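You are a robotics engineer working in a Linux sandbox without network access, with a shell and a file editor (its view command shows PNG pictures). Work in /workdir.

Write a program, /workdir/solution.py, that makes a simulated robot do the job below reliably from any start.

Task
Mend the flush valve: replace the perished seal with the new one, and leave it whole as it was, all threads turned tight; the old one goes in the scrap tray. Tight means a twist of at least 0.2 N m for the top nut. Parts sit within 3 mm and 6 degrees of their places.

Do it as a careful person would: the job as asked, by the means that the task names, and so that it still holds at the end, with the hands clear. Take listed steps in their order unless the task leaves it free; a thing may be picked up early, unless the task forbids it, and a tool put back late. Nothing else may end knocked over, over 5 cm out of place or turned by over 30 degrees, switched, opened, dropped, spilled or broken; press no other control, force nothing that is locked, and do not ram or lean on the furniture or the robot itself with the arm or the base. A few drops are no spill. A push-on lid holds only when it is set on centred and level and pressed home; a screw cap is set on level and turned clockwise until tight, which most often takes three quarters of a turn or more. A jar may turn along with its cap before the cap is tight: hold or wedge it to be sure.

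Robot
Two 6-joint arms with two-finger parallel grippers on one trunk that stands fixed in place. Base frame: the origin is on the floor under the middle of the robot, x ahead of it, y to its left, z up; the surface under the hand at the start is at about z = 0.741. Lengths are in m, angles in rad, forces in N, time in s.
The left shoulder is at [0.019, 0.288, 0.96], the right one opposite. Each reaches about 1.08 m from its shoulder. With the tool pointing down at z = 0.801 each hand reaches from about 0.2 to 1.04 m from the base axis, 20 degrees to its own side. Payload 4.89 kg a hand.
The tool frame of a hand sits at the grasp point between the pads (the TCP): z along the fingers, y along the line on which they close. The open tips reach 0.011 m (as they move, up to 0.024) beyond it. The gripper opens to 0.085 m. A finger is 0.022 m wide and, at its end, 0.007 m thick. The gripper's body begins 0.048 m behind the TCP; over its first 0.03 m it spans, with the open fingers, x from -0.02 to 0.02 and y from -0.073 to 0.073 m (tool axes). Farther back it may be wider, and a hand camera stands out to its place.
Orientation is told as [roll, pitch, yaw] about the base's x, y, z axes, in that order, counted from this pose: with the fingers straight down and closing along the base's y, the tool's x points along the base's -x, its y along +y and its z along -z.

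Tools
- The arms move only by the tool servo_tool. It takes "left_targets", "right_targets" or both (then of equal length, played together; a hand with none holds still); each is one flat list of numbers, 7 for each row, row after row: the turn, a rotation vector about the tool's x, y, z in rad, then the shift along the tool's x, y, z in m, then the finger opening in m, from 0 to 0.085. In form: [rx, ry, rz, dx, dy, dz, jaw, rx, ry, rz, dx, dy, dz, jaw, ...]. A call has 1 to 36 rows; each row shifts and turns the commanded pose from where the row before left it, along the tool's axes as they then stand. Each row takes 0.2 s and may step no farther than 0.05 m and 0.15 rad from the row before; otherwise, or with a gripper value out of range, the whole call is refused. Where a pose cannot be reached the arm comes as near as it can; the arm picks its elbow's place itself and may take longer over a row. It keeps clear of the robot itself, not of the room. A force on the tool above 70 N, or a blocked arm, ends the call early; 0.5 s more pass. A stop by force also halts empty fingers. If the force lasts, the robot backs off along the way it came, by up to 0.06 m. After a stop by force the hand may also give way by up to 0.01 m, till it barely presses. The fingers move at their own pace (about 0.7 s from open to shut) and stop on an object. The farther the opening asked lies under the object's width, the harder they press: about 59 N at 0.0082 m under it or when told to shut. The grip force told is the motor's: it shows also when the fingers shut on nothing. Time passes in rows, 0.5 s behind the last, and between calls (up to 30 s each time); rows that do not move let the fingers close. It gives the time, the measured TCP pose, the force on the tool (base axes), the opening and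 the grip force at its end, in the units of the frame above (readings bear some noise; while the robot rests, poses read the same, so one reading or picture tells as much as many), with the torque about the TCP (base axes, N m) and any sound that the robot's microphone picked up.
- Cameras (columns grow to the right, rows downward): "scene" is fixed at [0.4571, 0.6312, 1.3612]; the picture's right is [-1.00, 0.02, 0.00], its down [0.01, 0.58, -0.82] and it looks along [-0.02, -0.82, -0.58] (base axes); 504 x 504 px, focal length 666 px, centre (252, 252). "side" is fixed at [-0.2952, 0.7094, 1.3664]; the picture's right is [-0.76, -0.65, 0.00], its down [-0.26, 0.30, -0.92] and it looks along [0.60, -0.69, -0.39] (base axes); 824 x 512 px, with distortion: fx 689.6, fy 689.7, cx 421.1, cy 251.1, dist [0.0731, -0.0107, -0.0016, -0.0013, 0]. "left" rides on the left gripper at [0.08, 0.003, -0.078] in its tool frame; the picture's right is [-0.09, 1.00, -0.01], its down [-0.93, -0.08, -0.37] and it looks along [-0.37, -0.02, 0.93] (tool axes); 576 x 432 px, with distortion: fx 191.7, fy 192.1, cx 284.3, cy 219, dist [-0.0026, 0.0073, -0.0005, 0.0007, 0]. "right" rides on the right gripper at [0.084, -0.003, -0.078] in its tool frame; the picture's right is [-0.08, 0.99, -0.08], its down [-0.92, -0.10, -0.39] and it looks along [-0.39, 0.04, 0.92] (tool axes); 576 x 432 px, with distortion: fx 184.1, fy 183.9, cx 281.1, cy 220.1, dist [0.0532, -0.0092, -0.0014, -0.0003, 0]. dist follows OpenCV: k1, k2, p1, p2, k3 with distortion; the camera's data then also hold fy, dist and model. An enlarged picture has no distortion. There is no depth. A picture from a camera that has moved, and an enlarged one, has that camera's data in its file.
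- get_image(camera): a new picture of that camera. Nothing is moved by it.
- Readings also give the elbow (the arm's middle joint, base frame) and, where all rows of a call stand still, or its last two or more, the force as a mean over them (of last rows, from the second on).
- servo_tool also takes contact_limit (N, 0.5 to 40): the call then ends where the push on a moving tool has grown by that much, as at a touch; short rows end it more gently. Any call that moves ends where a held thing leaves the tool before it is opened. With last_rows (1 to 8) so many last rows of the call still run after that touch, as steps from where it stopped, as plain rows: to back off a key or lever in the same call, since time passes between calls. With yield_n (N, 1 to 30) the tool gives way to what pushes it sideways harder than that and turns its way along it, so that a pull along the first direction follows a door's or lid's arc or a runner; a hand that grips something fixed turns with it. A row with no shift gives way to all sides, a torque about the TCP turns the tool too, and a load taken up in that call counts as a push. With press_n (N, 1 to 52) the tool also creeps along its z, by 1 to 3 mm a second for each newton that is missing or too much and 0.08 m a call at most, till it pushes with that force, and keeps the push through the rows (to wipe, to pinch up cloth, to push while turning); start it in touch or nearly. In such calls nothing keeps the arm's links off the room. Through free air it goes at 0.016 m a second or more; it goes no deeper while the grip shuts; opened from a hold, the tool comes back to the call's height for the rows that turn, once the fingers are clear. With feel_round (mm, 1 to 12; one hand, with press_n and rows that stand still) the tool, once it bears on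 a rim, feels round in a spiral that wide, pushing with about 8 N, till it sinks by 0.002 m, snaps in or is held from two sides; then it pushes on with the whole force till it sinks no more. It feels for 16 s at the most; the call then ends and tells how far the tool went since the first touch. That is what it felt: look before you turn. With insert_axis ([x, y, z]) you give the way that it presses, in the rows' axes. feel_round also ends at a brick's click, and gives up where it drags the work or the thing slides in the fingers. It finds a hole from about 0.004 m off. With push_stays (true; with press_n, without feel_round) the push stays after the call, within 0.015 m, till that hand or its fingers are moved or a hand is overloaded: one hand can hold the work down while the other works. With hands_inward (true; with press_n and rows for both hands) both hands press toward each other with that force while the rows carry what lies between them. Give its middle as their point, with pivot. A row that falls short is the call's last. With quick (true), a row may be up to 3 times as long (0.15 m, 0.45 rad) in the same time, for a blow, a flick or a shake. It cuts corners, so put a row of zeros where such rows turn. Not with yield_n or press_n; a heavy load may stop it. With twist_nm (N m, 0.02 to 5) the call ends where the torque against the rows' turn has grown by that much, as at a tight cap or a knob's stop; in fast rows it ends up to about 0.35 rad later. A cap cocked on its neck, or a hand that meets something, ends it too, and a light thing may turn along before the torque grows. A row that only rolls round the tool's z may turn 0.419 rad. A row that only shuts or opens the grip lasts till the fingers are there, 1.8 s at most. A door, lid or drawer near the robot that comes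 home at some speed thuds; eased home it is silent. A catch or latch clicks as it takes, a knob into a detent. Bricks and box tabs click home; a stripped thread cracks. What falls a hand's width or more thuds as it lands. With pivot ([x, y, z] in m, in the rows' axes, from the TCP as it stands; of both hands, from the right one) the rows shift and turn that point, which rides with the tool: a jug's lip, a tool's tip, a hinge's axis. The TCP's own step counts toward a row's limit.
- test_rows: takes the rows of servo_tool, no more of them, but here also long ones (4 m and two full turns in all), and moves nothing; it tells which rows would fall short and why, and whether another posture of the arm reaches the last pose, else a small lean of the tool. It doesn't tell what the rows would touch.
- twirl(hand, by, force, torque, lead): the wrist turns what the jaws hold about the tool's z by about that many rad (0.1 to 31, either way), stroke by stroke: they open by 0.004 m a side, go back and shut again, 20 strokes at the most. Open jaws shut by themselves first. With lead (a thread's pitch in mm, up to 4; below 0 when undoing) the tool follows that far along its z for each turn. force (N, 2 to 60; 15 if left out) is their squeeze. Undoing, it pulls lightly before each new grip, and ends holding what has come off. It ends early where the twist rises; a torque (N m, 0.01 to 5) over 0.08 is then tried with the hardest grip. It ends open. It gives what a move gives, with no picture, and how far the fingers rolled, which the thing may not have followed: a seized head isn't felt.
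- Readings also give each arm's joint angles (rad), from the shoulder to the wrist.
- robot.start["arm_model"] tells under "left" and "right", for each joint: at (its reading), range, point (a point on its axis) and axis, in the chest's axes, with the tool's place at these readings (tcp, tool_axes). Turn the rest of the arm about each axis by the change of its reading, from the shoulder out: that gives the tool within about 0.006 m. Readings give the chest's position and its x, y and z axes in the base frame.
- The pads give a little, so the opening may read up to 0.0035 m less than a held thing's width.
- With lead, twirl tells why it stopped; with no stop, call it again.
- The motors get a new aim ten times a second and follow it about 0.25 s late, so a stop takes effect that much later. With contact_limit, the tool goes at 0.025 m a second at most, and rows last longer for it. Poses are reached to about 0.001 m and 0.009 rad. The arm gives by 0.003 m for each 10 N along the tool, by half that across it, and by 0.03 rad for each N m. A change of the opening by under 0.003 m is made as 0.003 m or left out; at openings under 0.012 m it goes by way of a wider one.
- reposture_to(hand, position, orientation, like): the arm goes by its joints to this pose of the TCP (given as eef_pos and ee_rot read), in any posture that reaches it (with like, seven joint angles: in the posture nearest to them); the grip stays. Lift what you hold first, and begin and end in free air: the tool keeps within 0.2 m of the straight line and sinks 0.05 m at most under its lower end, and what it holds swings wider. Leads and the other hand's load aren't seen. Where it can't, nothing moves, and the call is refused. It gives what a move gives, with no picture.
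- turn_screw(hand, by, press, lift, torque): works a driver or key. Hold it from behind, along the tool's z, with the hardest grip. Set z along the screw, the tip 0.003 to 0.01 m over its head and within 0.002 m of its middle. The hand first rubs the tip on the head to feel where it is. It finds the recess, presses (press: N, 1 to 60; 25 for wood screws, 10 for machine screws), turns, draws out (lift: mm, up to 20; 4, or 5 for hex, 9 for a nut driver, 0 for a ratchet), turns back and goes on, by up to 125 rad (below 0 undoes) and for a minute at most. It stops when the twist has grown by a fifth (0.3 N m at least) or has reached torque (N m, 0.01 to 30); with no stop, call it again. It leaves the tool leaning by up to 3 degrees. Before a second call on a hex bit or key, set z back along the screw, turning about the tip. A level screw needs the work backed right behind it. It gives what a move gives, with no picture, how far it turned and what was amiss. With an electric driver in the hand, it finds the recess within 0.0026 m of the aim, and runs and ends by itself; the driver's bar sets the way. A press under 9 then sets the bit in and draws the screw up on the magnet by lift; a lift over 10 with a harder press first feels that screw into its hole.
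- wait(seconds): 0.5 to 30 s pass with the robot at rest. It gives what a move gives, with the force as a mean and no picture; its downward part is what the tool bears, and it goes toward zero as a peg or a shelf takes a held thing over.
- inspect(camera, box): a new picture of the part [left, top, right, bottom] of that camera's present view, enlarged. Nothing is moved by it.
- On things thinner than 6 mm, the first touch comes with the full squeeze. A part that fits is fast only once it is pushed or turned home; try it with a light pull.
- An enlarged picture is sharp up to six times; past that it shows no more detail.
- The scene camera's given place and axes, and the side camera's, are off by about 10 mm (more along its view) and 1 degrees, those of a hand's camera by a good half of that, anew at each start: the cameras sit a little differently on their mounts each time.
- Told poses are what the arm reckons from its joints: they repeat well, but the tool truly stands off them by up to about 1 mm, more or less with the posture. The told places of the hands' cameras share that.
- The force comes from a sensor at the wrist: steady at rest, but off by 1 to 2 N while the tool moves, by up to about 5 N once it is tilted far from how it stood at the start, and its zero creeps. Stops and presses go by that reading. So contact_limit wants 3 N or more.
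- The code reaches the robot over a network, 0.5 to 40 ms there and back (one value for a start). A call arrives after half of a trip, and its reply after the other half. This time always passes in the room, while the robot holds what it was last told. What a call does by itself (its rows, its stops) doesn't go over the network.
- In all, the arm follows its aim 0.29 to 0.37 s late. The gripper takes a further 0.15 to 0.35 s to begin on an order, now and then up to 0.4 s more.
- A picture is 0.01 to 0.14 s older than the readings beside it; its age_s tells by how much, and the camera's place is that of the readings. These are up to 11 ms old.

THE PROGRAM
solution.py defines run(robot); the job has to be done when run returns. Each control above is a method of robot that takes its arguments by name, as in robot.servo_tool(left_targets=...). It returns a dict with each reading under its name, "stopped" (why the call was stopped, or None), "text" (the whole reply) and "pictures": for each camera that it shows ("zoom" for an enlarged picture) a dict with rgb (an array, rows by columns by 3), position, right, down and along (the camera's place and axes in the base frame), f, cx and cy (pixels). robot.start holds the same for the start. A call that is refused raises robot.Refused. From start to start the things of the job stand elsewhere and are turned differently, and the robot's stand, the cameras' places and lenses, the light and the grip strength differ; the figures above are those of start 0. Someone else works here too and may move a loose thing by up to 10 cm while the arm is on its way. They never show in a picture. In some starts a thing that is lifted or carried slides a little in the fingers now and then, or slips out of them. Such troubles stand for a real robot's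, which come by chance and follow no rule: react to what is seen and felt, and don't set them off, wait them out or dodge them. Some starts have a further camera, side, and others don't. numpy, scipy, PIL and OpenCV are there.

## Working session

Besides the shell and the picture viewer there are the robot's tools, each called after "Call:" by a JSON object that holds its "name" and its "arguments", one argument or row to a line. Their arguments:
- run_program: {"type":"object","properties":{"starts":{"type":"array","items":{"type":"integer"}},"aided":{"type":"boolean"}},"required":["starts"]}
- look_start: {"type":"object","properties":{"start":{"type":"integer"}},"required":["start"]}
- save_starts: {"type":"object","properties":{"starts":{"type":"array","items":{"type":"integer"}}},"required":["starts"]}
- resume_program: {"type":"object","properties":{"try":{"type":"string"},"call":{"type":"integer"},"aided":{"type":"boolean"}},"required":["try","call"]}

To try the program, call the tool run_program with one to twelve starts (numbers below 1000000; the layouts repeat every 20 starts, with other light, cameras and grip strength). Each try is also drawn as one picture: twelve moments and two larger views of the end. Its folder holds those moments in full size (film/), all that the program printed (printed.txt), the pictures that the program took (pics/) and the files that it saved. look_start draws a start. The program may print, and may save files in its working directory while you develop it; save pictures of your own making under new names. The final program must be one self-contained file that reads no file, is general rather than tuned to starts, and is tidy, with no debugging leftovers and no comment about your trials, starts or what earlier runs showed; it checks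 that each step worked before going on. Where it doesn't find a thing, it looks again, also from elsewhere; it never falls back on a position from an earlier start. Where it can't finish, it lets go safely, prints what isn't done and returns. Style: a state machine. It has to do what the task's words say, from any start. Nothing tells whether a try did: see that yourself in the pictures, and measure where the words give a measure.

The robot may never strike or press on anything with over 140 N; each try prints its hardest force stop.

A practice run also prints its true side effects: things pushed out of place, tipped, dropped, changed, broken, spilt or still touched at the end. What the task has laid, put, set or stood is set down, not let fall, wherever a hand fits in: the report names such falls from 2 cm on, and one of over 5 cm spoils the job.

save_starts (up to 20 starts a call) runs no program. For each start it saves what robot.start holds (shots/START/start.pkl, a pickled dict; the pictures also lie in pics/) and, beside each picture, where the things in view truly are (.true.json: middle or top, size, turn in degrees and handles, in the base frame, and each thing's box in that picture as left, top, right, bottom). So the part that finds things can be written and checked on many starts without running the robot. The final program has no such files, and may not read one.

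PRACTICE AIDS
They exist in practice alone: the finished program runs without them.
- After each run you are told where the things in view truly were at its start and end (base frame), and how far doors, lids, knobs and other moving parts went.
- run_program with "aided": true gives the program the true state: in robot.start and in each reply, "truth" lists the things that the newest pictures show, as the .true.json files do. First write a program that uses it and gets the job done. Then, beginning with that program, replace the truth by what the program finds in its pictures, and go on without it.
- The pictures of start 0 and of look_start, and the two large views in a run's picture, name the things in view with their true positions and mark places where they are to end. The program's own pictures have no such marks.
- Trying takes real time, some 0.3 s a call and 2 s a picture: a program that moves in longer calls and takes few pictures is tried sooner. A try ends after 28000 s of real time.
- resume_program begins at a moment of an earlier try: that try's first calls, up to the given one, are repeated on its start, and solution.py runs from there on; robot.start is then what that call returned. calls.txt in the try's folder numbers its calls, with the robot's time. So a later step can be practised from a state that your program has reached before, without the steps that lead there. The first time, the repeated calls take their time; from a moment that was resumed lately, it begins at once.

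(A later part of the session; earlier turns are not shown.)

View /workdir/pics/a.png

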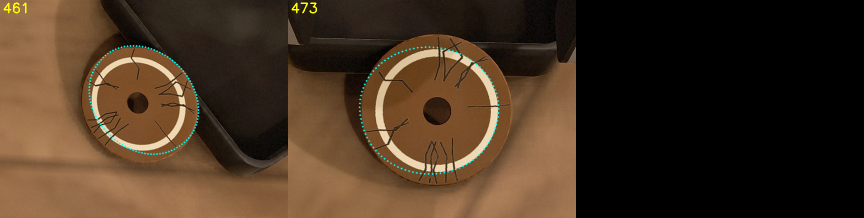

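```bash
cd /workdir; wc -l src/*.py; cat mk.sh; cat inj.sh; cat src/a_vision.py
```

```text
  559 src/a_vision.py
  268 src/b_hand.py
  895 src/c_job.py
 1722 total
#!/bin/sh
# mk.sh [final]
cd /workdir
cat src/a_vision.py src/b_hand.py src/c_job.py > solution.py
cp solution.py dev/sol.py
[ "$1" = final ] || cat dev/wrap.py >> solution.py
python -c "import ast;ast.parse(open('solution.py').read())" && python -m pyflakes dev/sol.py 2>/dev/null; python -c "import solution"; awk 'length>100{print FILENAME": "FNR" too long"}' dev/sol.py
#!/bin/sh
# inj.sh SEED "PLAN dict"
cd /workdir; ./mk.sh; printf '\nSEED=%s\nPLAN=%s\n' "$1" "$2" >> solution.py; cat dev/inject.py >> solution.py; python -c "import solution"
"""Mend a flush valve: strip it, swap its seal, build it up again and tighten the nut.

The left hand handles the nut, the housing, the lift tube (which carries the float) and the
new seal. The right hand pulls the perished seal and otherwise serves as a second eye.
Lengths are in m. Sizes of parts are nominal and are multiplied by a measured scale.
"""
from contextlib import suppress
from copy import copy
from dataclasses import dataclass, replace
from enum import Enum

import cv2
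import numpy as np
from scipy.ndimage import gaussian_filter1d, uniform_filter1d
from scipy.optimize import least_squares
from scipy.spatial.transform import Rotation

MM = 0.001
AXES = np.eye(3)
LEVEL, UP = AXES[:2], AXES[2]
TABLE_Z = 0.741                 # roughly; serves only to aim the first looks


# ---------------------------------------------------------------- geometry

def turn(vector):
    return cv2.Rodrigues(np.asarray(vector, float))[0]


def turn_between(a, b):
    """The rotation vector that takes the unit vector a to the unit vector b."""
    cross = np.cross(a, b)
    return unit(cross + [1e-9, 0, 0]) * np.arctan2(np.linalg.norm(cross), a @ b)


def unit(vector):
    return vector / (np.linalg.norm(vector, axis=-1, keepdims=True) + 1e-18)


def bearing(angle):
    return np.array([np.cos(angle), np.sin(angle), 0.0])


def angle_of(vector):
    return np.arctan2(vector[1], vector[0])


def wrap(angle, period=2 * np.pi):
    return (angle + period / 2) % period - period / 2


def at_height(point, z):
    return np.array([point[0], point[1], z])


def apart(a, b):
    """Distance as seen from above."""
    return np.linalg.norm((a - b)[..., :2], axis=-1)


# ---------------------------------------------------------------- shapes

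@dataclass(frozen=True, eq=False)
class Piece:
    """A convex part of a shape; its outline is not seen below the height `hidden`."""
    colour: str
    points: np.ndarray
    hidden: float = -1.0


def lathe(colour, *rings, hidden=-1000):
    """A round piece from (height, radius) rings in mm."""
    angles = np.linspace(0, 2 * np.pi, 48, endpoint=False)
    points = [[r * np.cos(a), r * np.sin(a), z] for z, r in rings for a in angles]
    return Piece(colour, np.array(points) * MM, hidden * MM)


def slab(colour, half, corner, low, high):
    """A square piece with round corners, in mm."""
    angles = np.linspace(0, 2 * np.pi, 24, endpoint=False) + np.pi / 24
    rim = np.c_[np.cos(angles), np.sin(angles)]
    rim = np.sign(rim) * (half - corner) + rim * corner
    return Piece(colour, np.array([[x, y, z] for z in (low, high) for x, y in rim]) * MM)


PILLAR_HALF_ANGLE = np.radians(9.5)
SEAL_RINGS = (0, 27.5), (0.5, 28), (5.5, 28), (6, 27.5)
FLANGE = lathe("green", (0, 21.3), (0.7, 22), (4, 22))
STEM = lathe("green", (34, 10.8), (66, 10.8), (68, 8.8), hidden=36)
FLOAT = lathe("plain", (4, 23.2), (5.8, 25), (32.2, 25), (34, 23.2))
SHAPES = {
    "plate": [slab("plain", 44.5, 2.6, 6.3, 8)],
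    "rod": [lathe("plain", (28, 4), (126.5, 4), (128, 2.5), hidden=32)],
    "rod end": [lathe("plain", (116, 4), (126.5, 4), (128, 2.5), hidden=119)],
    "old seal": [lathe("plain", *SEAL_RINGS)],
    "new seal": [lathe("blue", *SEAL_RINGS)],
    "tube": [FLANGE, FLOAT, STEM],
    "bare tube": [FLANGE, STEM],
    "float": [FLOAT],
    "housing": [lathe("plain", (0, 37), (94.7, 37), (97.5, 33.7)),
                lathe("plain", (98, 17), (109.5, 17), (110, 16.5), hidden=100)],
    "nut": [lathe("red", (0, 14.1), (0.7, 14.8), (15.3, 14.8), (17.2, 12.8), (18.2, 9))],
}


@dataclass(frozen=True, eq=False)
class Body:
    """A shape in the room: `foot` is the middle of its underside."""
    name: str
    foot: np.ndarray
    axes: np.ndarray
    scale: float

    @property
    def axis(self):
        return self.axes[:, 2]

    @property
    def tilt(self):
        return np.arccos(np.clip(self.axis[2], -1, 1))

    @property
    def yaw(self):
        return angle_of(self.axes[:, 0])

    @property
    def underside(self):
        """The point under its middle on the level of its lowest point."""
        points = np.vstack(self.clouds())
        return at_height((points.min(0) + points.max(0)) / 2, points[:, 2].min())

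    def place(self, points):
        return self.foot + self.scale * points @ self.axes.T

    def clouds(self):
        return [self.place(piece.points) for piece in SHAPES[self.name]]

    def at(self, height):
        return self.foot + self.scale * height * self.axis

    def moved(self, shift, rotation=(0, 0, 0), about=None):
        about = self.foot if about is None else about
        matrix = turn(rotation)
        return replace(self, foot=about + matrix @ (self.foot - about) + shift,
                       axes=matrix @ self.axes)

    def upright(self):
        return self.moved(0, turn_between(self.axis, UP))


def clouds_of(bodies):
    return [cloud for body in bodies for cloud in body.clouds()]


# ---------------------------------------------------------------- seeing

def chroma(rgb):
    logs = np.log(rgb + 6.0)
    return np.stack([logs[..., 0] - logs[..., 1], logs[..., 2] - logs[..., 1]], -1)


def richness(rgb, colour):
    """How strongly pixels show a part's colour: 0 is not at all, 1 and over is plainly."""
    red, blue = np.moveaxis(chroma(rgb), -1, 0)
    excess = {"red": red - 0.72,
              "green": np.minimum(-red, -blue) - 0.25,
              "blue": np.minimum(blue - red - 0.22, blue)}[colour]
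    return 0.5 + excess / 0.3


def likeness(rgb, colour):
    return np.clip(richness(rgb, colour), 0, 1)


class View:
    """A picture without distortion and the place of the camera that took it.

    Its screens are point clouds of convex things that hide whatever else they cover.
    """

    def __init__(self, picture):
        self.rgb = np.asarray(picture["rgb"], np.float32)
        self.f = float(picture["f"])
        self.centre = np.array([picture["cx"], picture["cy"]]) - 0.5
        self.origin = np.array(picture["position"], float)
        axes = np.array([picture["right"], picture["down"], picture["along"]], float).T
        self.axes = Rotation.from_matrix(axes).as_matrix()
        if picture.get("dist") is not None:
            lens = np.array([[self.f, 0, self.centre[0]], [0, self.f, self.centre[1]], [0, 0, 1]])
            self.rgb = cv2.undistort(self.rgb, lens, np.asarray(picture["dist"], float))
        self.size = np.array(self.rgb.shape[1::-1])
        self.screens = []

    def corrected(self, mount_error):
        """The view with its camera shifted and turned by six numbers in its own axes."""
        view = copy(self)
        view.origin = self.origin + self.axes @ mount_error[:3]
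        view.axes = self.axes @ turn(mount_error[3:])
        return view

    def blurred(self):
        view = copy(self)
        view.rgb = cv2.GaussianBlur(self.rgb, (0, 0), 1)
        return view

    def depth(self, points):
        return np.maximum((points - self.origin) @ self.axes[:, 2], 0.005)

    def project(self, points):
        across = (points - self.origin) @ self.axes[:, :2]
        return self.centre + self.f * across / self.depth(points)[..., None]

    def cast(self, pixel, z):
        """The point at height z that a pixel shows."""
        ray = self.axes @ np.append((pixel - self.centre) / self.f, 1)
        return self.origin + ray * (z - self.origin[2]) / min(ray[2], -1e-3)

    def holds(self, pixels, margin=3):
        return np.all((pixels >= margin) & (pixels < self.size - 1 - margin), axis=-1)

    def sample(self, pixels):
        grid = np.asarray(pixels, np.float32).reshape(-1, pixels.shape[-2], 2)
        rgb = cv2.remap(self.rgb, grid, None, cv2.INTER_LINEAR, borderMode=cv2.BORDER_REPLICATE)
        return rgb.reshape(pixels.shape[:-1] + (3,))

    def shows(self, points):
        pixels = self.project(points)
        shown = self.holds(pixels)
        for corners in map(self.project, self.screens):
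            shown &= ~covered(pixels, corners[hull_of(corners)], 1)
        return shown

    def blobs(self, colour):
        """Middles and areas of the patches of a colour."""
        mask = likeness(self.blurred().rgb, colour) > 0.5
        _, _, stats, middles = cv2.connectedComponentsWithStats(mask.astype(np.uint8))
        return [(middle, stat[4]) for middle, stat in zip(middles[1:], stats[1:]) if stat[4] > 15]


def hull_of(pixels):
    return cv2.convexHull(pixels.astype(np.float32), returnPoints=False).ravel()


def outward(corners):
    sides = np.roll(corners, -1, 0) - corners
    return unit(np.c_[sides[:, 1], -sides[:, 0]])


def covered(pixels, corners, margin):
    normals = outward(corners)
    return (pixels @ normals.T - np.sum(corners * normals, 1)).max(1) < margin


class Outline:
    """Points along the visible outline of some bodies in one view."""

    def __init__(self, view, bodies, screens=(), spacing=1.5 * MM):
        screens = [*screens, *view.screens]
        pieces = [(body, piece, body.place(piece.points))
                  for body in bodies for piece in SHAPES[body.name]]
        clouds = [cloud for _, _, cloud in pieces] + screens
        rims = [cloud[hull_of(view.project(cloud))] for cloud in clouds]
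        corners = [view.project(rim) for rim in rims]
        distances = [np.linalg.norm(cloud.mean(0) - view.origin) for _, _, cloud in pieces]
        distances += [0.0] * len(screens)
        points, normals = [], []
        for k, (body, piece, cloud) in enumerate(pieces):
            lengths = np.linalg.norm(np.roll(corners[k], -1, 0) - corners[k], axis=1) + 1e-9
            ends = np.cumsum(lengths)
            count = ends[-1] * view.depth(cloud.mean(0)) / (view.f * spacing)
            marks = np.linspace(0, ends[-1], int(np.clip(count, 12, 300)), endpoint=False)
            side = np.searchsorted(ends, marks, side="right")
            share = (1 - (ends[side] - marks) / lengths[side])[:, None]
            found = rims[k][side] * (1 - share) + np.roll(rims[k], -1, 0)[side] * share
            pixels = view.project(found)
            seen = view.holds(pixels) & ((found - body.at(piece.hidden)) @ body.axis > 0)
            for other, distance in zip(corners, distances):
                if distance < distances[k]:
                    seen &= ~covered(pixels, other, 2)
            points.append(found[seen])
            normals.append(outward(corners[k])[side][seen])
        self.view = view
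        self.colours = np.repeat([piece.colour for _, piece, _ in pieces], list(map(len, points)))
        self.points, self.normals = np.vstack(points), np.vstack(normals)
        self.pixels = view.project(self.points)
        self.gain = view.f / view.depth(self.points)

    def drift(self, points):
        """How far moved points lie outside the outline, across the line of sight."""
        return np.sum((self.view.project(points) - self.pixels) * self.normals, -1) / self.gain

    def edges(self, offsets):
        """The strength (0 to 1) of an edge at each offset outside each point."""
        across = (self.normals * self.gain[:, None])[:, None]
        along = across[..., ::-1] * [1, -1]
        lines = self.pixels[:, None] + across * offsets[:, None]
        rgb = np.mean([self.view.sample(lines + along * slide)
                       for slide in np.linspace(-0.7, 0.7, 5) * MM], axis=0)
        pixel = 1 / (np.median(self.gain) * (offsets[1] - offsets[0]))
        blur = max(0.8, 0.8 * pixel)
        span = int(np.ceil(3 * blur))
        slope = gaussian_filter1d(rgb, blur, axis=1, order=1, mode="nearest") * 2.5 * blur
        slope /= uniform_filter1d(rgb, 2 * span + 1, axis=1, mode="nearest") + 15
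        light = slope.mean(-1, keepdims=True)
        contrast = np.linalg.norm(0.4 * light + 1.5 * (slope - light), axis=-1)
        strength = contrast / (contrast + 0.12)
        index = np.arange(len(offsets))
        for colour in set(self.colours) - {"plain"}:
            rows = self.colours == colour
            rich = np.maximum(richness(rgb[rows], colour), 0)
            inside, outside = (rich[:, np.clip(index + k, 0, index[-1])] for k in (-span, span))
            step = (inside - 0.6 * outside) / np.maximum(inside, 1)
            strength[rows] *= np.clip(0.15 + 1.3 * step, 0.15, 1)
        return strength


@dataclass
class Match:
    bodies: list
    support: float

    @property
    def body(self):
        return self.bodies[0]


def match(views, bodies, shifts, turns=(), about=None, screens=(), rounds=3, spacing=1.5 * MM):
    """Move bodies as one until their outlines lie on edges in the views.

    `shifts` and `turns` are the vectors along and about which they are free, each as long as
    the search goes. The match's support is the share of the outline that lies on an edge.
    """
    about = bodies[0].foot if about is None else about
    free = np.array([np.r_[s, 0, 0, 0] for s in shifts] + [np.r_[0, 0, 0, t] for t in turns])
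    total = np.zeros(len(free))
    support = 0.0
    for stage in range(rounds):
        outlines = [Outline(view, bodies, screens, spacing) for view in views]
        outlines = [outline for outline in outlines if len(outline.points) >= 8]
        if not outlines:
            return Match(bodies, 0.0)
        slopes = np.vstack([
            np.array([100 * o.drift(o.points + 0.01 * (f[:3] + np.cross(f[3:], o.points - about)))
                      for f in free]).T for o in outlines])
        pixel = max(1 / np.median(outline.gain) for outline in outlines)
        reach = max(2 * MM, 4 * pixel)
        if stage == 0:
            reach += np.percentile(np.linalg.norm(slopes, axis=1), 90)
        offsets = np.linspace(-reach, reach, 81 if stage == 0 else 41)
        strength = np.vstack([outline.edges(offsets) for outline in outlines])
        step = best_step(strength, offsets, slopes) if stage == 0 else np.zeros(len(free))
        step, support = snap(strength, offsets, slopes, step, total, max(0.4 * MM, 0.8 * pixel))
        total += step
        motion = step @ free
        bodies = [body.moved(motion[:3], motion[3:], about) for body in bodies]
        about = about + motion[:3]
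    return Match(bodies, support)


def best_step(strength, offsets, slopes):
    """Search the whole range for the step that gathers the strongest edges."""
    random = np.random.default_rng(0)
    rows = np.arange(len(strength))
    steps = random.uniform(-1, 1, (100 * 2 ** slopes.shape[1], slopes.shape[1]))
    steps[::4] *= 0.25
    for blur, spread in ((2.0, 0.12), (1.5, 0.06), (1.0, 0.03), (0.7, 0.0)):
        smooth = gaussian_filter1d(strength, blur, axis=1, mode="nearest")
        columns = np.rint((steps @ slopes.T - offsets[0]) / (offsets[1] - offsets[0])).astype(int)
        scores = smooth[rows, np.clip(columns, 0, len(offsets) - 1)].mean(1)
        best = steps[np.argsort(-scores)[:12]]
        steps = np.repeat(best, 50, 0)
        steps = np.vstack([best, steps + random.normal(0, spread, steps.shape)])
    return best[0]


def snap(strength, offsets, slopes, step, total, tolerance):
    """Refine a step by least squares on the nearest edges."""
    before, here, after = strength[:, :-2], strength[:, 1:-1], strength[:, 2:]
    peaks = np.where((here >= before) & (here > after), here, 0)
    pitch = offsets[1] - offsets[0]
    places = offsets[1:-1] + pitch * np.clip(
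        (after - before) / np.maximum(2 * (2 * here - before - after), 1e-6), -0.5, 0.5)
    rows = np.arange(len(strength))
    for width in np.array([2, 1.5, 1, 1]) * max(tolerance, pitch):
        weights = peaks * np.exp(-0.5 * ((places - (slopes @ step)[:, None]) / width) ** 2)
        nearest = weights.argmax(1)
        weight, place = weights[rows, nearest] / (3 * tolerance) ** 2, places[rows, nearest]
        step = np.linalg.solve((slopes.T * weight) @ slopes + np.eye(len(step)),
                               (slopes.T * weight) @ place - total)
    on_edge = (np.abs(place - slopes @ step) < 1.3 * tolerance) & (peaks[rows, nearest] > 0.33)
    return step, on_edge.mean()


def foreign(rgb):
    """How far off-tint and how dark (0 to 1) pixels are, beside the wood that is among them."""
    tint, light = chroma(rgb), np.log(rgb.mean(-1) + 6)
    woody = (tint[..., 0] > 0.12) & (tint[..., 0] < 0.75) & (tint[..., 0] - tint[..., 1] > 0.5)
    if not woody.any():
        return np.ones_like(light), np.ones_like(light)
    off_tint = np.linalg.norm((tint - np.median(tint[woody], 0)) * [1.5, 1], axis=-1)
    darker = np.median(light[woody]) - light
    return np.clip((off_tint - 0.16) / 0.14, 0, 1), np.clip(darker - 0.6, 0, 1)


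def ring(radius, count=12):
    return radius * np.array([bearing(a) for a in np.arange(count) * 2 * np.pi / count])


def grid(centre, half, step):
    line = np.arange(-half, half + step / 2, step)
    return centre + np.array([[x, y, 0.0] for x in line for y in line])


def best_spots(points, scores, distance, count):
    """The highest-scoring points that lie some distance apart."""
    scores, chosen = scores.copy(), []
    while len(chosen) < count and scores.max() > 0.1:
        chosen.append(points[scores.argmax()])
        scores[apart(points, chosen[-1]) < distance] = 0
    return chosen


def patchiness(view, points, colour, radius):
    """How plainly a patch of a colour and of about this radius shows at each point."""
    pixels, gain = view.project(points), view.f / view.depth(points)
    pattern = np.vstack([ring(0.3 * radius, 4), ring(0.7 * radius, 8), ring(2 * radius, 12)])
    rgb = view.blurred().sample(pixels[:, None] + gain[:, None, None] * pattern[:, :2])
    like = np.maximum(*foreign(rgb)) if colour == "plain" else likeness(rgb, colour)
    return like[:, :12].mean(1) - 0.8 * like[:, 12:].mean(1)


def roundness(view, points, radius):
    """How much of what shows within a radius of each point is made of level rings round it."""
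    pattern = np.vstack([ring(r, 10) for r in np.linspace(0.15, 1, 9) * radius])
    light = np.log(view.sample(view.project(points[:, None] + pattern)) + 10)
    rings = light.reshape(len(points), 9, 10, 3).mean(2)
    return rings.var(1).sum(1) / (light.var(1).sum(1) + 0.01)


def valve_spots(view):
    """Where the valve may stand: under red patches that have wood round them, best first."""
    ranked = []
    for pixel, area in view.blobs("red"):
        nut = view.cast(pixel, TABLE_Z + 0.135)
        foot = nut - 0.123 * UP
        size = np.sqrt(area) * view.depth(nut) / view.f
        if 0.012 < size < 0.055 and apart(nut, view.origin) < 0.6:
            red, blue = chroma(view.blurred().sample(view.project(foot + ring(0.08, 24)))).T
            ranked.append((-np.percentile(np.minimum(red, -blue), 35), foot))
    return [foot for _, foot in sorted(ranked, key=lambda item: item[0])]


def see_valve(view, guess):
    """The plate of the whole valve near a guess, taking it to be of nominal size, or None."""
    nut = guess + 0.125 * UP
    sight = view.project(nut)
    least = (0.012 * view.f / view.depth(nut)) ** 2
    patches = [pixel for pixel, area in view.blobs("red") if area > least]
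    for pixel in sorted(patches, key=lambda pixel: np.linalg.norm(pixel - sight))[:3]:
        ray = view.cast(pixel, nut[2]) - view.origin
        found = max((fit_valve(view, view.origin + ray * stretch, unit(ray))
                     for stretch in (0.96, 1.04, 1.12)), key=lambda found: found.support)
        if found.support > 0.52:
            yaw = found.body.yaw
            return found.body.moved(0, (wrap(yaw, np.pi / 2) - yaw) * found.body.axis)
    return None


def fit_valve(view, middle, ray):
    """Match the valve, given the middle of its nut and the line of sight to it."""
    nut = Body("nut", middle - 0.009 * UP, AXES, 1.0)
    housing = Body("housing", nut.at(-0.111), AXES, 1.0)
    side = unit(np.cross(ray, UP))
    shifts = [0.025 * ray, 0.005 * side, 0.005 * np.cross(side, ray)]
    nut, housing = match([view], [nut, housing], shifts).bodies
    screens = replace(nut, scale=1.05).clouds()
    trials = [[Body("plate", housing.at(-0.008), turn(yaw * UP), 1.0), housing]
              for yaw in np.radians(np.arange(-45, 45, 10))]
    found = max((match([view], bodies, [0.01 * ray], [0.1 * UP], screens=screens, rounds=1)
                 for bodies in trials), key=lambda found: found.support)
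    return match([view], found.bodies, shifts, 0.03 * AXES, housing.at(0.09), screens, rounds=4)


def see_tray(view, near):
    """The middle of the underside of the dark square tray near a point, or None."""
    points = grid(near + 0.022 * UP, 0.2, 2 * MM)
    side = round(np.sqrt(len(points)))
    pixels = view.project(points).reshape(side, side, 2)
    dark = np.where(view.holds(pixels, 8), foreign(view.blurred().sample(pixels))[1], 0.4)
    x, y = np.mgrid[-52:53, -52:53] * 2 * MM
    best, place = 0.33, None
    for yaw in np.radians(np.arange(0, 90, 6)):
        extent = np.maximum(np.abs(x * np.cos(yaw) + y * np.sin(yaw)),
                            np.abs(y * np.cos(yaw) - x * np.sin(yaw)))
        for half in (0.048, 0.052, 0.056, 0.06, 0.064):
            rim, outside = (np.abs(extent - half + shift) < 0.004 for shift in (0.004, -0.005))
            scores = cv2.filter2D(dark, -1, rim / rim.sum() - outside / outside.sum())
            if scores.max() > best:
                best, place = scores.max(), at_height(points[scores.argmax()], near[2])
    return place


def right_way_round(view, nut):
    """The nut, turned end for end if need be: only its underside has a hole."""
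    facing = unit(view.origin - nut.foot) @ nut.axis
    end = 0.018 * UP * (facing > 0)
    middle, face = (np.percentile(view.sample(view.project(nut.place(end + ring(r)))).mean(-1), 30)
                    for r in (0.002, 0.009))
    if abs(facing) > 0.35 and (middle < 0.72 * face) == (facing > 0):
        return nut.moved(0, np.pi * nut.axes[:, 0], nut.at(0.009))
    return nut


def see_pillars(views, housing):
    """The housing, turned the least way so that its x axis points at one of its four pillars."""
    yaws = np.radians(np.arange(-45, 45, 0.5))
    scores = np.zeros(len(yaws))
    for view in views:
        ahead = bearing(angle_of(housing.foot - view.origin))
        seen = match([view], [housing], [0.003 * np.cross(ahead, UP)], [0.03 * ahead], rounds=2)
        facing = angle_of(-ahead @ housing.axes)
        angles = facing + np.radians(np.arange(-60, 60.1, 0.5))
        wall = np.array([[0.037 * bearing(a) + z * UP for a in angles]
                         for z in np.linspace(0.002, 0.038, 37)])
        light = np.log(view.sample(view.project(seen.body.place(wall))) + 10)
        upward, across = (np.linalg.norm(gaussian_filter1d(light, 1.5, axis, order=1), axis=-1)
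                          for axis in (0, 1))
        broken = upward.max(0) / (upward.max(0) + 0.03)
        edged = np.mean(across[6:25] / (across[6:25] + 0.03), 0)
        off_edge = np.abs(wrap(angles - yaws[:, None], np.pi / 2)) - PILLAR_HALF_ANGLE
        scores += np.exp(-0.5 * (off_edge / 0.02) ** 2) @ (edged - np.median(edged))
        scores -= 0.3 * (off_edge < 0) @ (broken - broken.mean())
    return housing.moved(0, yaws[scores.argmax()] * housing.axis)


def calibrate(sightings):
    """For each hand, the valve's plate and the camera's mount error that explain its sightings.

    A sighting is a view and the plate of nominal size that fits it.
    """
    marks = np.vstack([ring(0.06, 4) + 0.008 * UP, ring(0.037, 4) + 0.103 * UP])

    def unpack(x):
        return [(Body("plate", own[:3], turn(x[0] * UP), x[1]), own[3:])
                for own in x[2:].reshape(-1, 9)]

    def misfit(x):
        errors = []
        for (plate, mount_error), sights in zip(unpack(x), sightings):
            errors += [mount_error[:3] / 0.005, mount_error[3:] / 0.01]
            for view, seen in sights:
                pixels = view.corrected(mount_error).project(plate.place(marks))
                errors.append((pixels - view.project(seen.place(marks))).ravel() / (0.002 * view.f))
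        return np.concatenate(errors)

    first = sightings[0][0][1]
    start = np.r_[first.yaw, 1.0,
                  np.tile(np.r_[first.foot, np.zeros(6)], len(sightings))]
    return unpack(least_squares(misfit, start, loss="soft_l1", x_scale="jac").x)
```

```bash
cd /workdir; cat src/b_hand.py
```

```text
# ---------------------------------------------------------------- hands

WIDE = 0.085                    # the jaws' widest opening
SQUEEZE = 0.016                 # how far under a part's width the jaws are sent
GIVE = 0.35 * MM                # how far the arm gives for each newton
WRIST_OFFSET = 0.133            # how far the wrist stands beside the arm's plane
WRIST_LINKS = 0.1, 0.242        # from the wrist's first joint to its last, and on to the TCP
SPANS = 0.215, 0.808            # how far the arm folds and stretches without strain
MAX_LEAN = 1.25                 # rad; beyond it the wrist would come down on the board
MAX_ROWS = 36


class Setback(Exception):
    """A step did not work out."""


class OutOfReach(Setback):
    """A hand cannot get to a place."""


def attitude(heading, lean):
    """Tool axes for fingers that lean from the vertical towards a heading, camera underneath."""
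    return turn(heading * UP) @ turn([0, -lean, 0]) @ np.diag([-1.0, 1.0, -1.0])


def tip_reach(gap):
    """How far the fingertips reach beyond the TCP."""
    return np.sqrt(0.0575 ** 2 - (gap / 2 - 0.0055) ** 2) - 0.033


@dataclass(frozen=True, eq=False)
class Pose:
    point: np.ndarray
    axes: np.ndarray

    @property
    def heading(self):
        return wrap(angle_of(self.axes[:, 1]) - np.pi / 2)

    @property
    def lean(self):
        return np.arcsin(self.axes[:, 2] @ bearing(self.heading))

    def place(self, points):
        return self.point + points @ self.axes.T

    def carry(self, load):
        """Where a body that is given in the tool's frame lies in the room."""
        return replace(load, foot=self.place(load.foot), axes=self.axes @ load.axes)

    def following(self, before, after):
        """The pose that stands to a body now as this one did before."""
        matrix = after.axes @ before.axes.T
        return Pose(after.foot + matrix @ (self.point - before.foot), matrix @ self.axes)

    def shifted(self, shift):
        return Pose(self.point + shift, self.axes)

    def raised(self, height):
        return self.shifted(height * UP)


class Hand:
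    """One arm with its gripper and camera.

    `aim` is the commanded pose, `load` the held body in the tool's frame, and `bias` the shift
    from this arm's own reckoning to the frame that both hands share.
    """

    def __init__(self, robot, side):
        self.robot, self.side = robot, side
        self.sign = 1 if side == "left" else -1
        self.shoulder = np.add(robot.start["chest position"],
                               robot.start["arm_model"][side]["point"][0])
        self.readings = robot.start
        self.bias, self.mount_error = np.zeros(3), np.zeros(6)
        self.aim = self.first_pose = self.pose
        self.first_view = View(robot.start["pictures"][side])
        self.jaw, self.load, self.tare = WIDE, None, 0.0

    def reading(self, name):
        return np.array(self.readings[f"{self.side}_{name}"], float)

    @property
    def pose(self):
        axes = Rotation.from_euler("xyz", self.reading("ee_rot")).as_matrix() @ attitude(0, 0)
        return Pose(self.reading("eef_pos") + self.bias, axes)

    @property
    def gap(self):
        return float(self.reading("finger_gap"))

    @property
    def push(self):
        """How hard the hand presses down, in N."""
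        steady = f"{self.side}_mean force" in self.readings
        return self.reading("mean force" if steady else "wrist_force")[2] - self.tare

    @property
    def twist(self):
        """How hard the hand twists clockwise, in N m."""
        return self.reading("wrist_torque")[2]

    @property
    def held(self):
        return self.pose.carry(self.load)

    @held.setter
    def held(self, body):
        pose = self.pose
        self.load = replace(body, foot=(body.foot - pose.point) @ pose.axes,
                            axes=pose.axes.T @ body.axes)

    @property
    def upright_lean(self):
        """The lean at which the hand would hold its load upright."""
        return np.arctan2(-self.load.axis[0], -self.load.axis[2])

    def bringing(self, point, heading):
        """The pose that rests the load on a point: upright if it can, else on its side."""
        lean = self.upright_lean
        if abs(lean) < MAX_LEAN:
            axes = attitude(heading, lean)
            axes = turn(turn_between(axes @ self.load.axis, UP)) @ axes
        else:
            axes = attitude(heading, lean - np.copysign(np.pi / 2, lean))
        return Pose(point - Pose(np.zeros(3), axes).carry(self.load).underside, axes)

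    def neutral(self, point):
        """The heading at which the wrist is in the middle of its range."""
        side = np.arcsin(WRIST_OFFSET / max(apart(point, self.shoulder), 0.2))
        return angle_of(point - self.shoulder) + self.sign * side

    def at_ease(self, pose):
        """Tell whether the arm is neither folded up nor stretched out in a pose."""
        wrist = pose.place(-WRIST_LINKS[1] * UP)
        ahead = bearing(self.neutral(wrist))
        link = WRIST_LINKS[0] * unit(np.cross(pose.axes[:, 2], np.cross(UP, ahead)))
        span = wrist - link - self.shoulder
        return SPANS[0] < np.hypot(span @ ahead, span[2]) < SPANS[1]

    def look(self, points=None, margin=0.01):
        """A new view, enlarged so that it just shows the points if there are any."""
        if points is None:
            picture = self.robot.get_image(camera=self.side)["pictures"][self.side]
        else:
            box = self.frame(np.vstack(points), margin)
            picture = self.robot.inspect(camera=self.side, box=box)["pictures"]["zoom"]
        view = View(picture).corrected(self.mount_error)
        view.origin += self.bias
        return view

    def frame(self, points, margin):
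        """The box round some points in the camera's present picture."""
        view, pose = self.first_view.corrected(self.mount_error), self.pose
        carry = pose.axes @ self.first_pose.axes.T
        view.origin = pose.point + carry @ (view.origin - self.first_pose.point)
        view.axes = carry @ view.axes
        pixels, pad = view.project(points), (margin * view.f / view.depth(points))[:, None]
        low = np.clip((pixels - pad).min(0), 0, view.size - 40)
        high = np.clip((pixels + pad).max(0), low + 40, view.size)
        return [int(edge) for edge in (*low, *high)]

    def fingers_before(self, view, point):
        """Point clouds of the fingers, but for one that a view shows behind a point."""
        half, tip, pose = self.gap / 2, tip_reach(self.gap), self.pose
        sections = (0.0115, 0.009, tip + MM), (0.0115, 0.016, tip - 0.037), (0.02, 0.04, -0.055)
        finger = np.array([[x * width, half + y * thickness, z] for width, thickness, z in sections
                           for x in (-1, 1) for y in (0, 1)])
        beside = unit(view.origin - point) @ pose.axes[:, 1]
        return [pose.place(finger * [1, side, 1]) for side in (-1, 1) if side * beside > -0.5]

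    def path(self, goals, step, angle=0.14):
        """Poses in small steps from the aim through the goals, within the wrist's range."""
        poses = [self.aim]
        for goal in goals:
            start = poses[-1]
            before, after = (self.neutral(p.point) + wrap(p.heading - self.neutral(p.point))
                             for p in (start, goal))
            swing, shift = (after - before) * UP, goal.point - start.point
            tip = Rotation.from_matrix((turn(swing) @ start.axes).T @ goal.axes).as_rotvec()
            rotation = np.linalg.norm(swing + start.axes @ tip)
            count = 1 + int(max(np.linalg.norm(shift) / step, rotation / angle, -shift[2] / 0.02))
            poses += [Pose(start.point + t * shift, turn(t * swing) @ start.axes @ turn(t * tip))
                      for t in np.arange(1, count + 1) / count]
        return poses[1:]

    def targets(self, path):
        rows = [[*Rotation.from_matrix(a.axes.T @ b.axes).as_rotvec(),
                 *(b.point - a.point) @ a.axes, self.jaw] for a, b in zip([self.aim, *path], path)]
        return {f"{self.side}_targets": np.round(rows, 7).ravel().tolist()}

    def reaches(self, *goals):
        if not all(map(self.at_ease, goals)):
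            return False
        reply = self.robot.test_rows(**self.targets(self.path(goals, 0.3, 0.8)))
        return "fall short" not in reply["text"]

    def follow(self, path, rest=0, **limit):
        """Follow a path and rest for some rows. Tells whether the limit ended it early."""
        path = path + path[-1:] * rest
        for first in range(0, len(path), MAX_ROWS):
            stretch = path[first:first + MAX_ROWS]
            self.readings = self.robot.servo_tool(**self.targets(stretch), **limit)
            stopped = self.readings["stopped"]
            fell_short = "out of reach" in self.readings["text"]
            self.aim = self.pose if stopped or fell_short else stretch[-1]
            if stopped and "asked" not in stopped:
                raise Setback(f"the {self.side} hand was stopped: {stopped}")
            if self.load and not self.grips():
                raise Setback(f"the {self.load.name} left the fingers")
            if stopped:
                return True
        return False

    def move(self, *goals, step=0.04, rest=0):
        self.follow(self.path(goals, step), rest)

    def lift(self, height, step=0.008):
        self.move(self.aim.raised(height), step=step, rest=2)

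    def settle(self, goal):
        """Go to a pose close by, making up for what the arm falls short of it."""
        for _ in range(2):
            self.aim = self.pose
            if (np.linalg.norm(self.aim.point - goal.point) < 0.5 * MM
                    and np.abs(self.aim.axes - goal.axes).max() < 0.007):
                return
            self.move(goal, step=0.015, rest=1)

    def feel(self, shift, force=4):
        """Shift the hand gently. Tells whether it touched something on the way."""
        return self.follow(self.path([self.aim.shifted(shift)], 0.005), contact_limit=force)

    def roll(self, angle, about, rise=0.0, rest=0, **limit):
        """Roll the hand clockwise about a point. Tells whether the limit ended it early."""
        count, start = 1 + int(abs(angle) / (0.2 if limit else 0.41)), self.aim
        shares = np.arange(1, count + 1) / count
        turns = [turn(t * angle * start.axes[:, 2]) for t in shares]
        return self.follow([Pose(about + matrix @ (start.point - about) + t * rise * UP,
                                 matrix @ start.axes) for t, matrix in zip(shares, turns)],
                           rest, **limit)

    def press(self, force):
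        """Press down with about this force on something that does not give way."""
        for _ in range(3):
            if abs(self.push - force) > 3:
                self.lift(np.clip((self.push - force) * GIVE, -0.012, 0.018), step=0.004)

    def set_jaw(self, opening):
        self.jaw = float(np.clip(opening, 0, WIDE))
        self.follow([self.aim])

    def grips(self):
        return self.gap > self.jaw + 0.004

    def shut(self, width):
        """Grip something of this width hard; rubber gives a few mm."""
        self.tare += self.push
        self.set_jaw(width - SQUEEZE)
        if not (self.grips() and -0.008 < self.gap - width < 0.0035):
            raise Setback(f"the {self.side} fingers shut to {self.gap:.3f} m, not {width:.3f} m")

    def let_go(self, opening):
        self.load = None
        self.set_jaw(opening)
```

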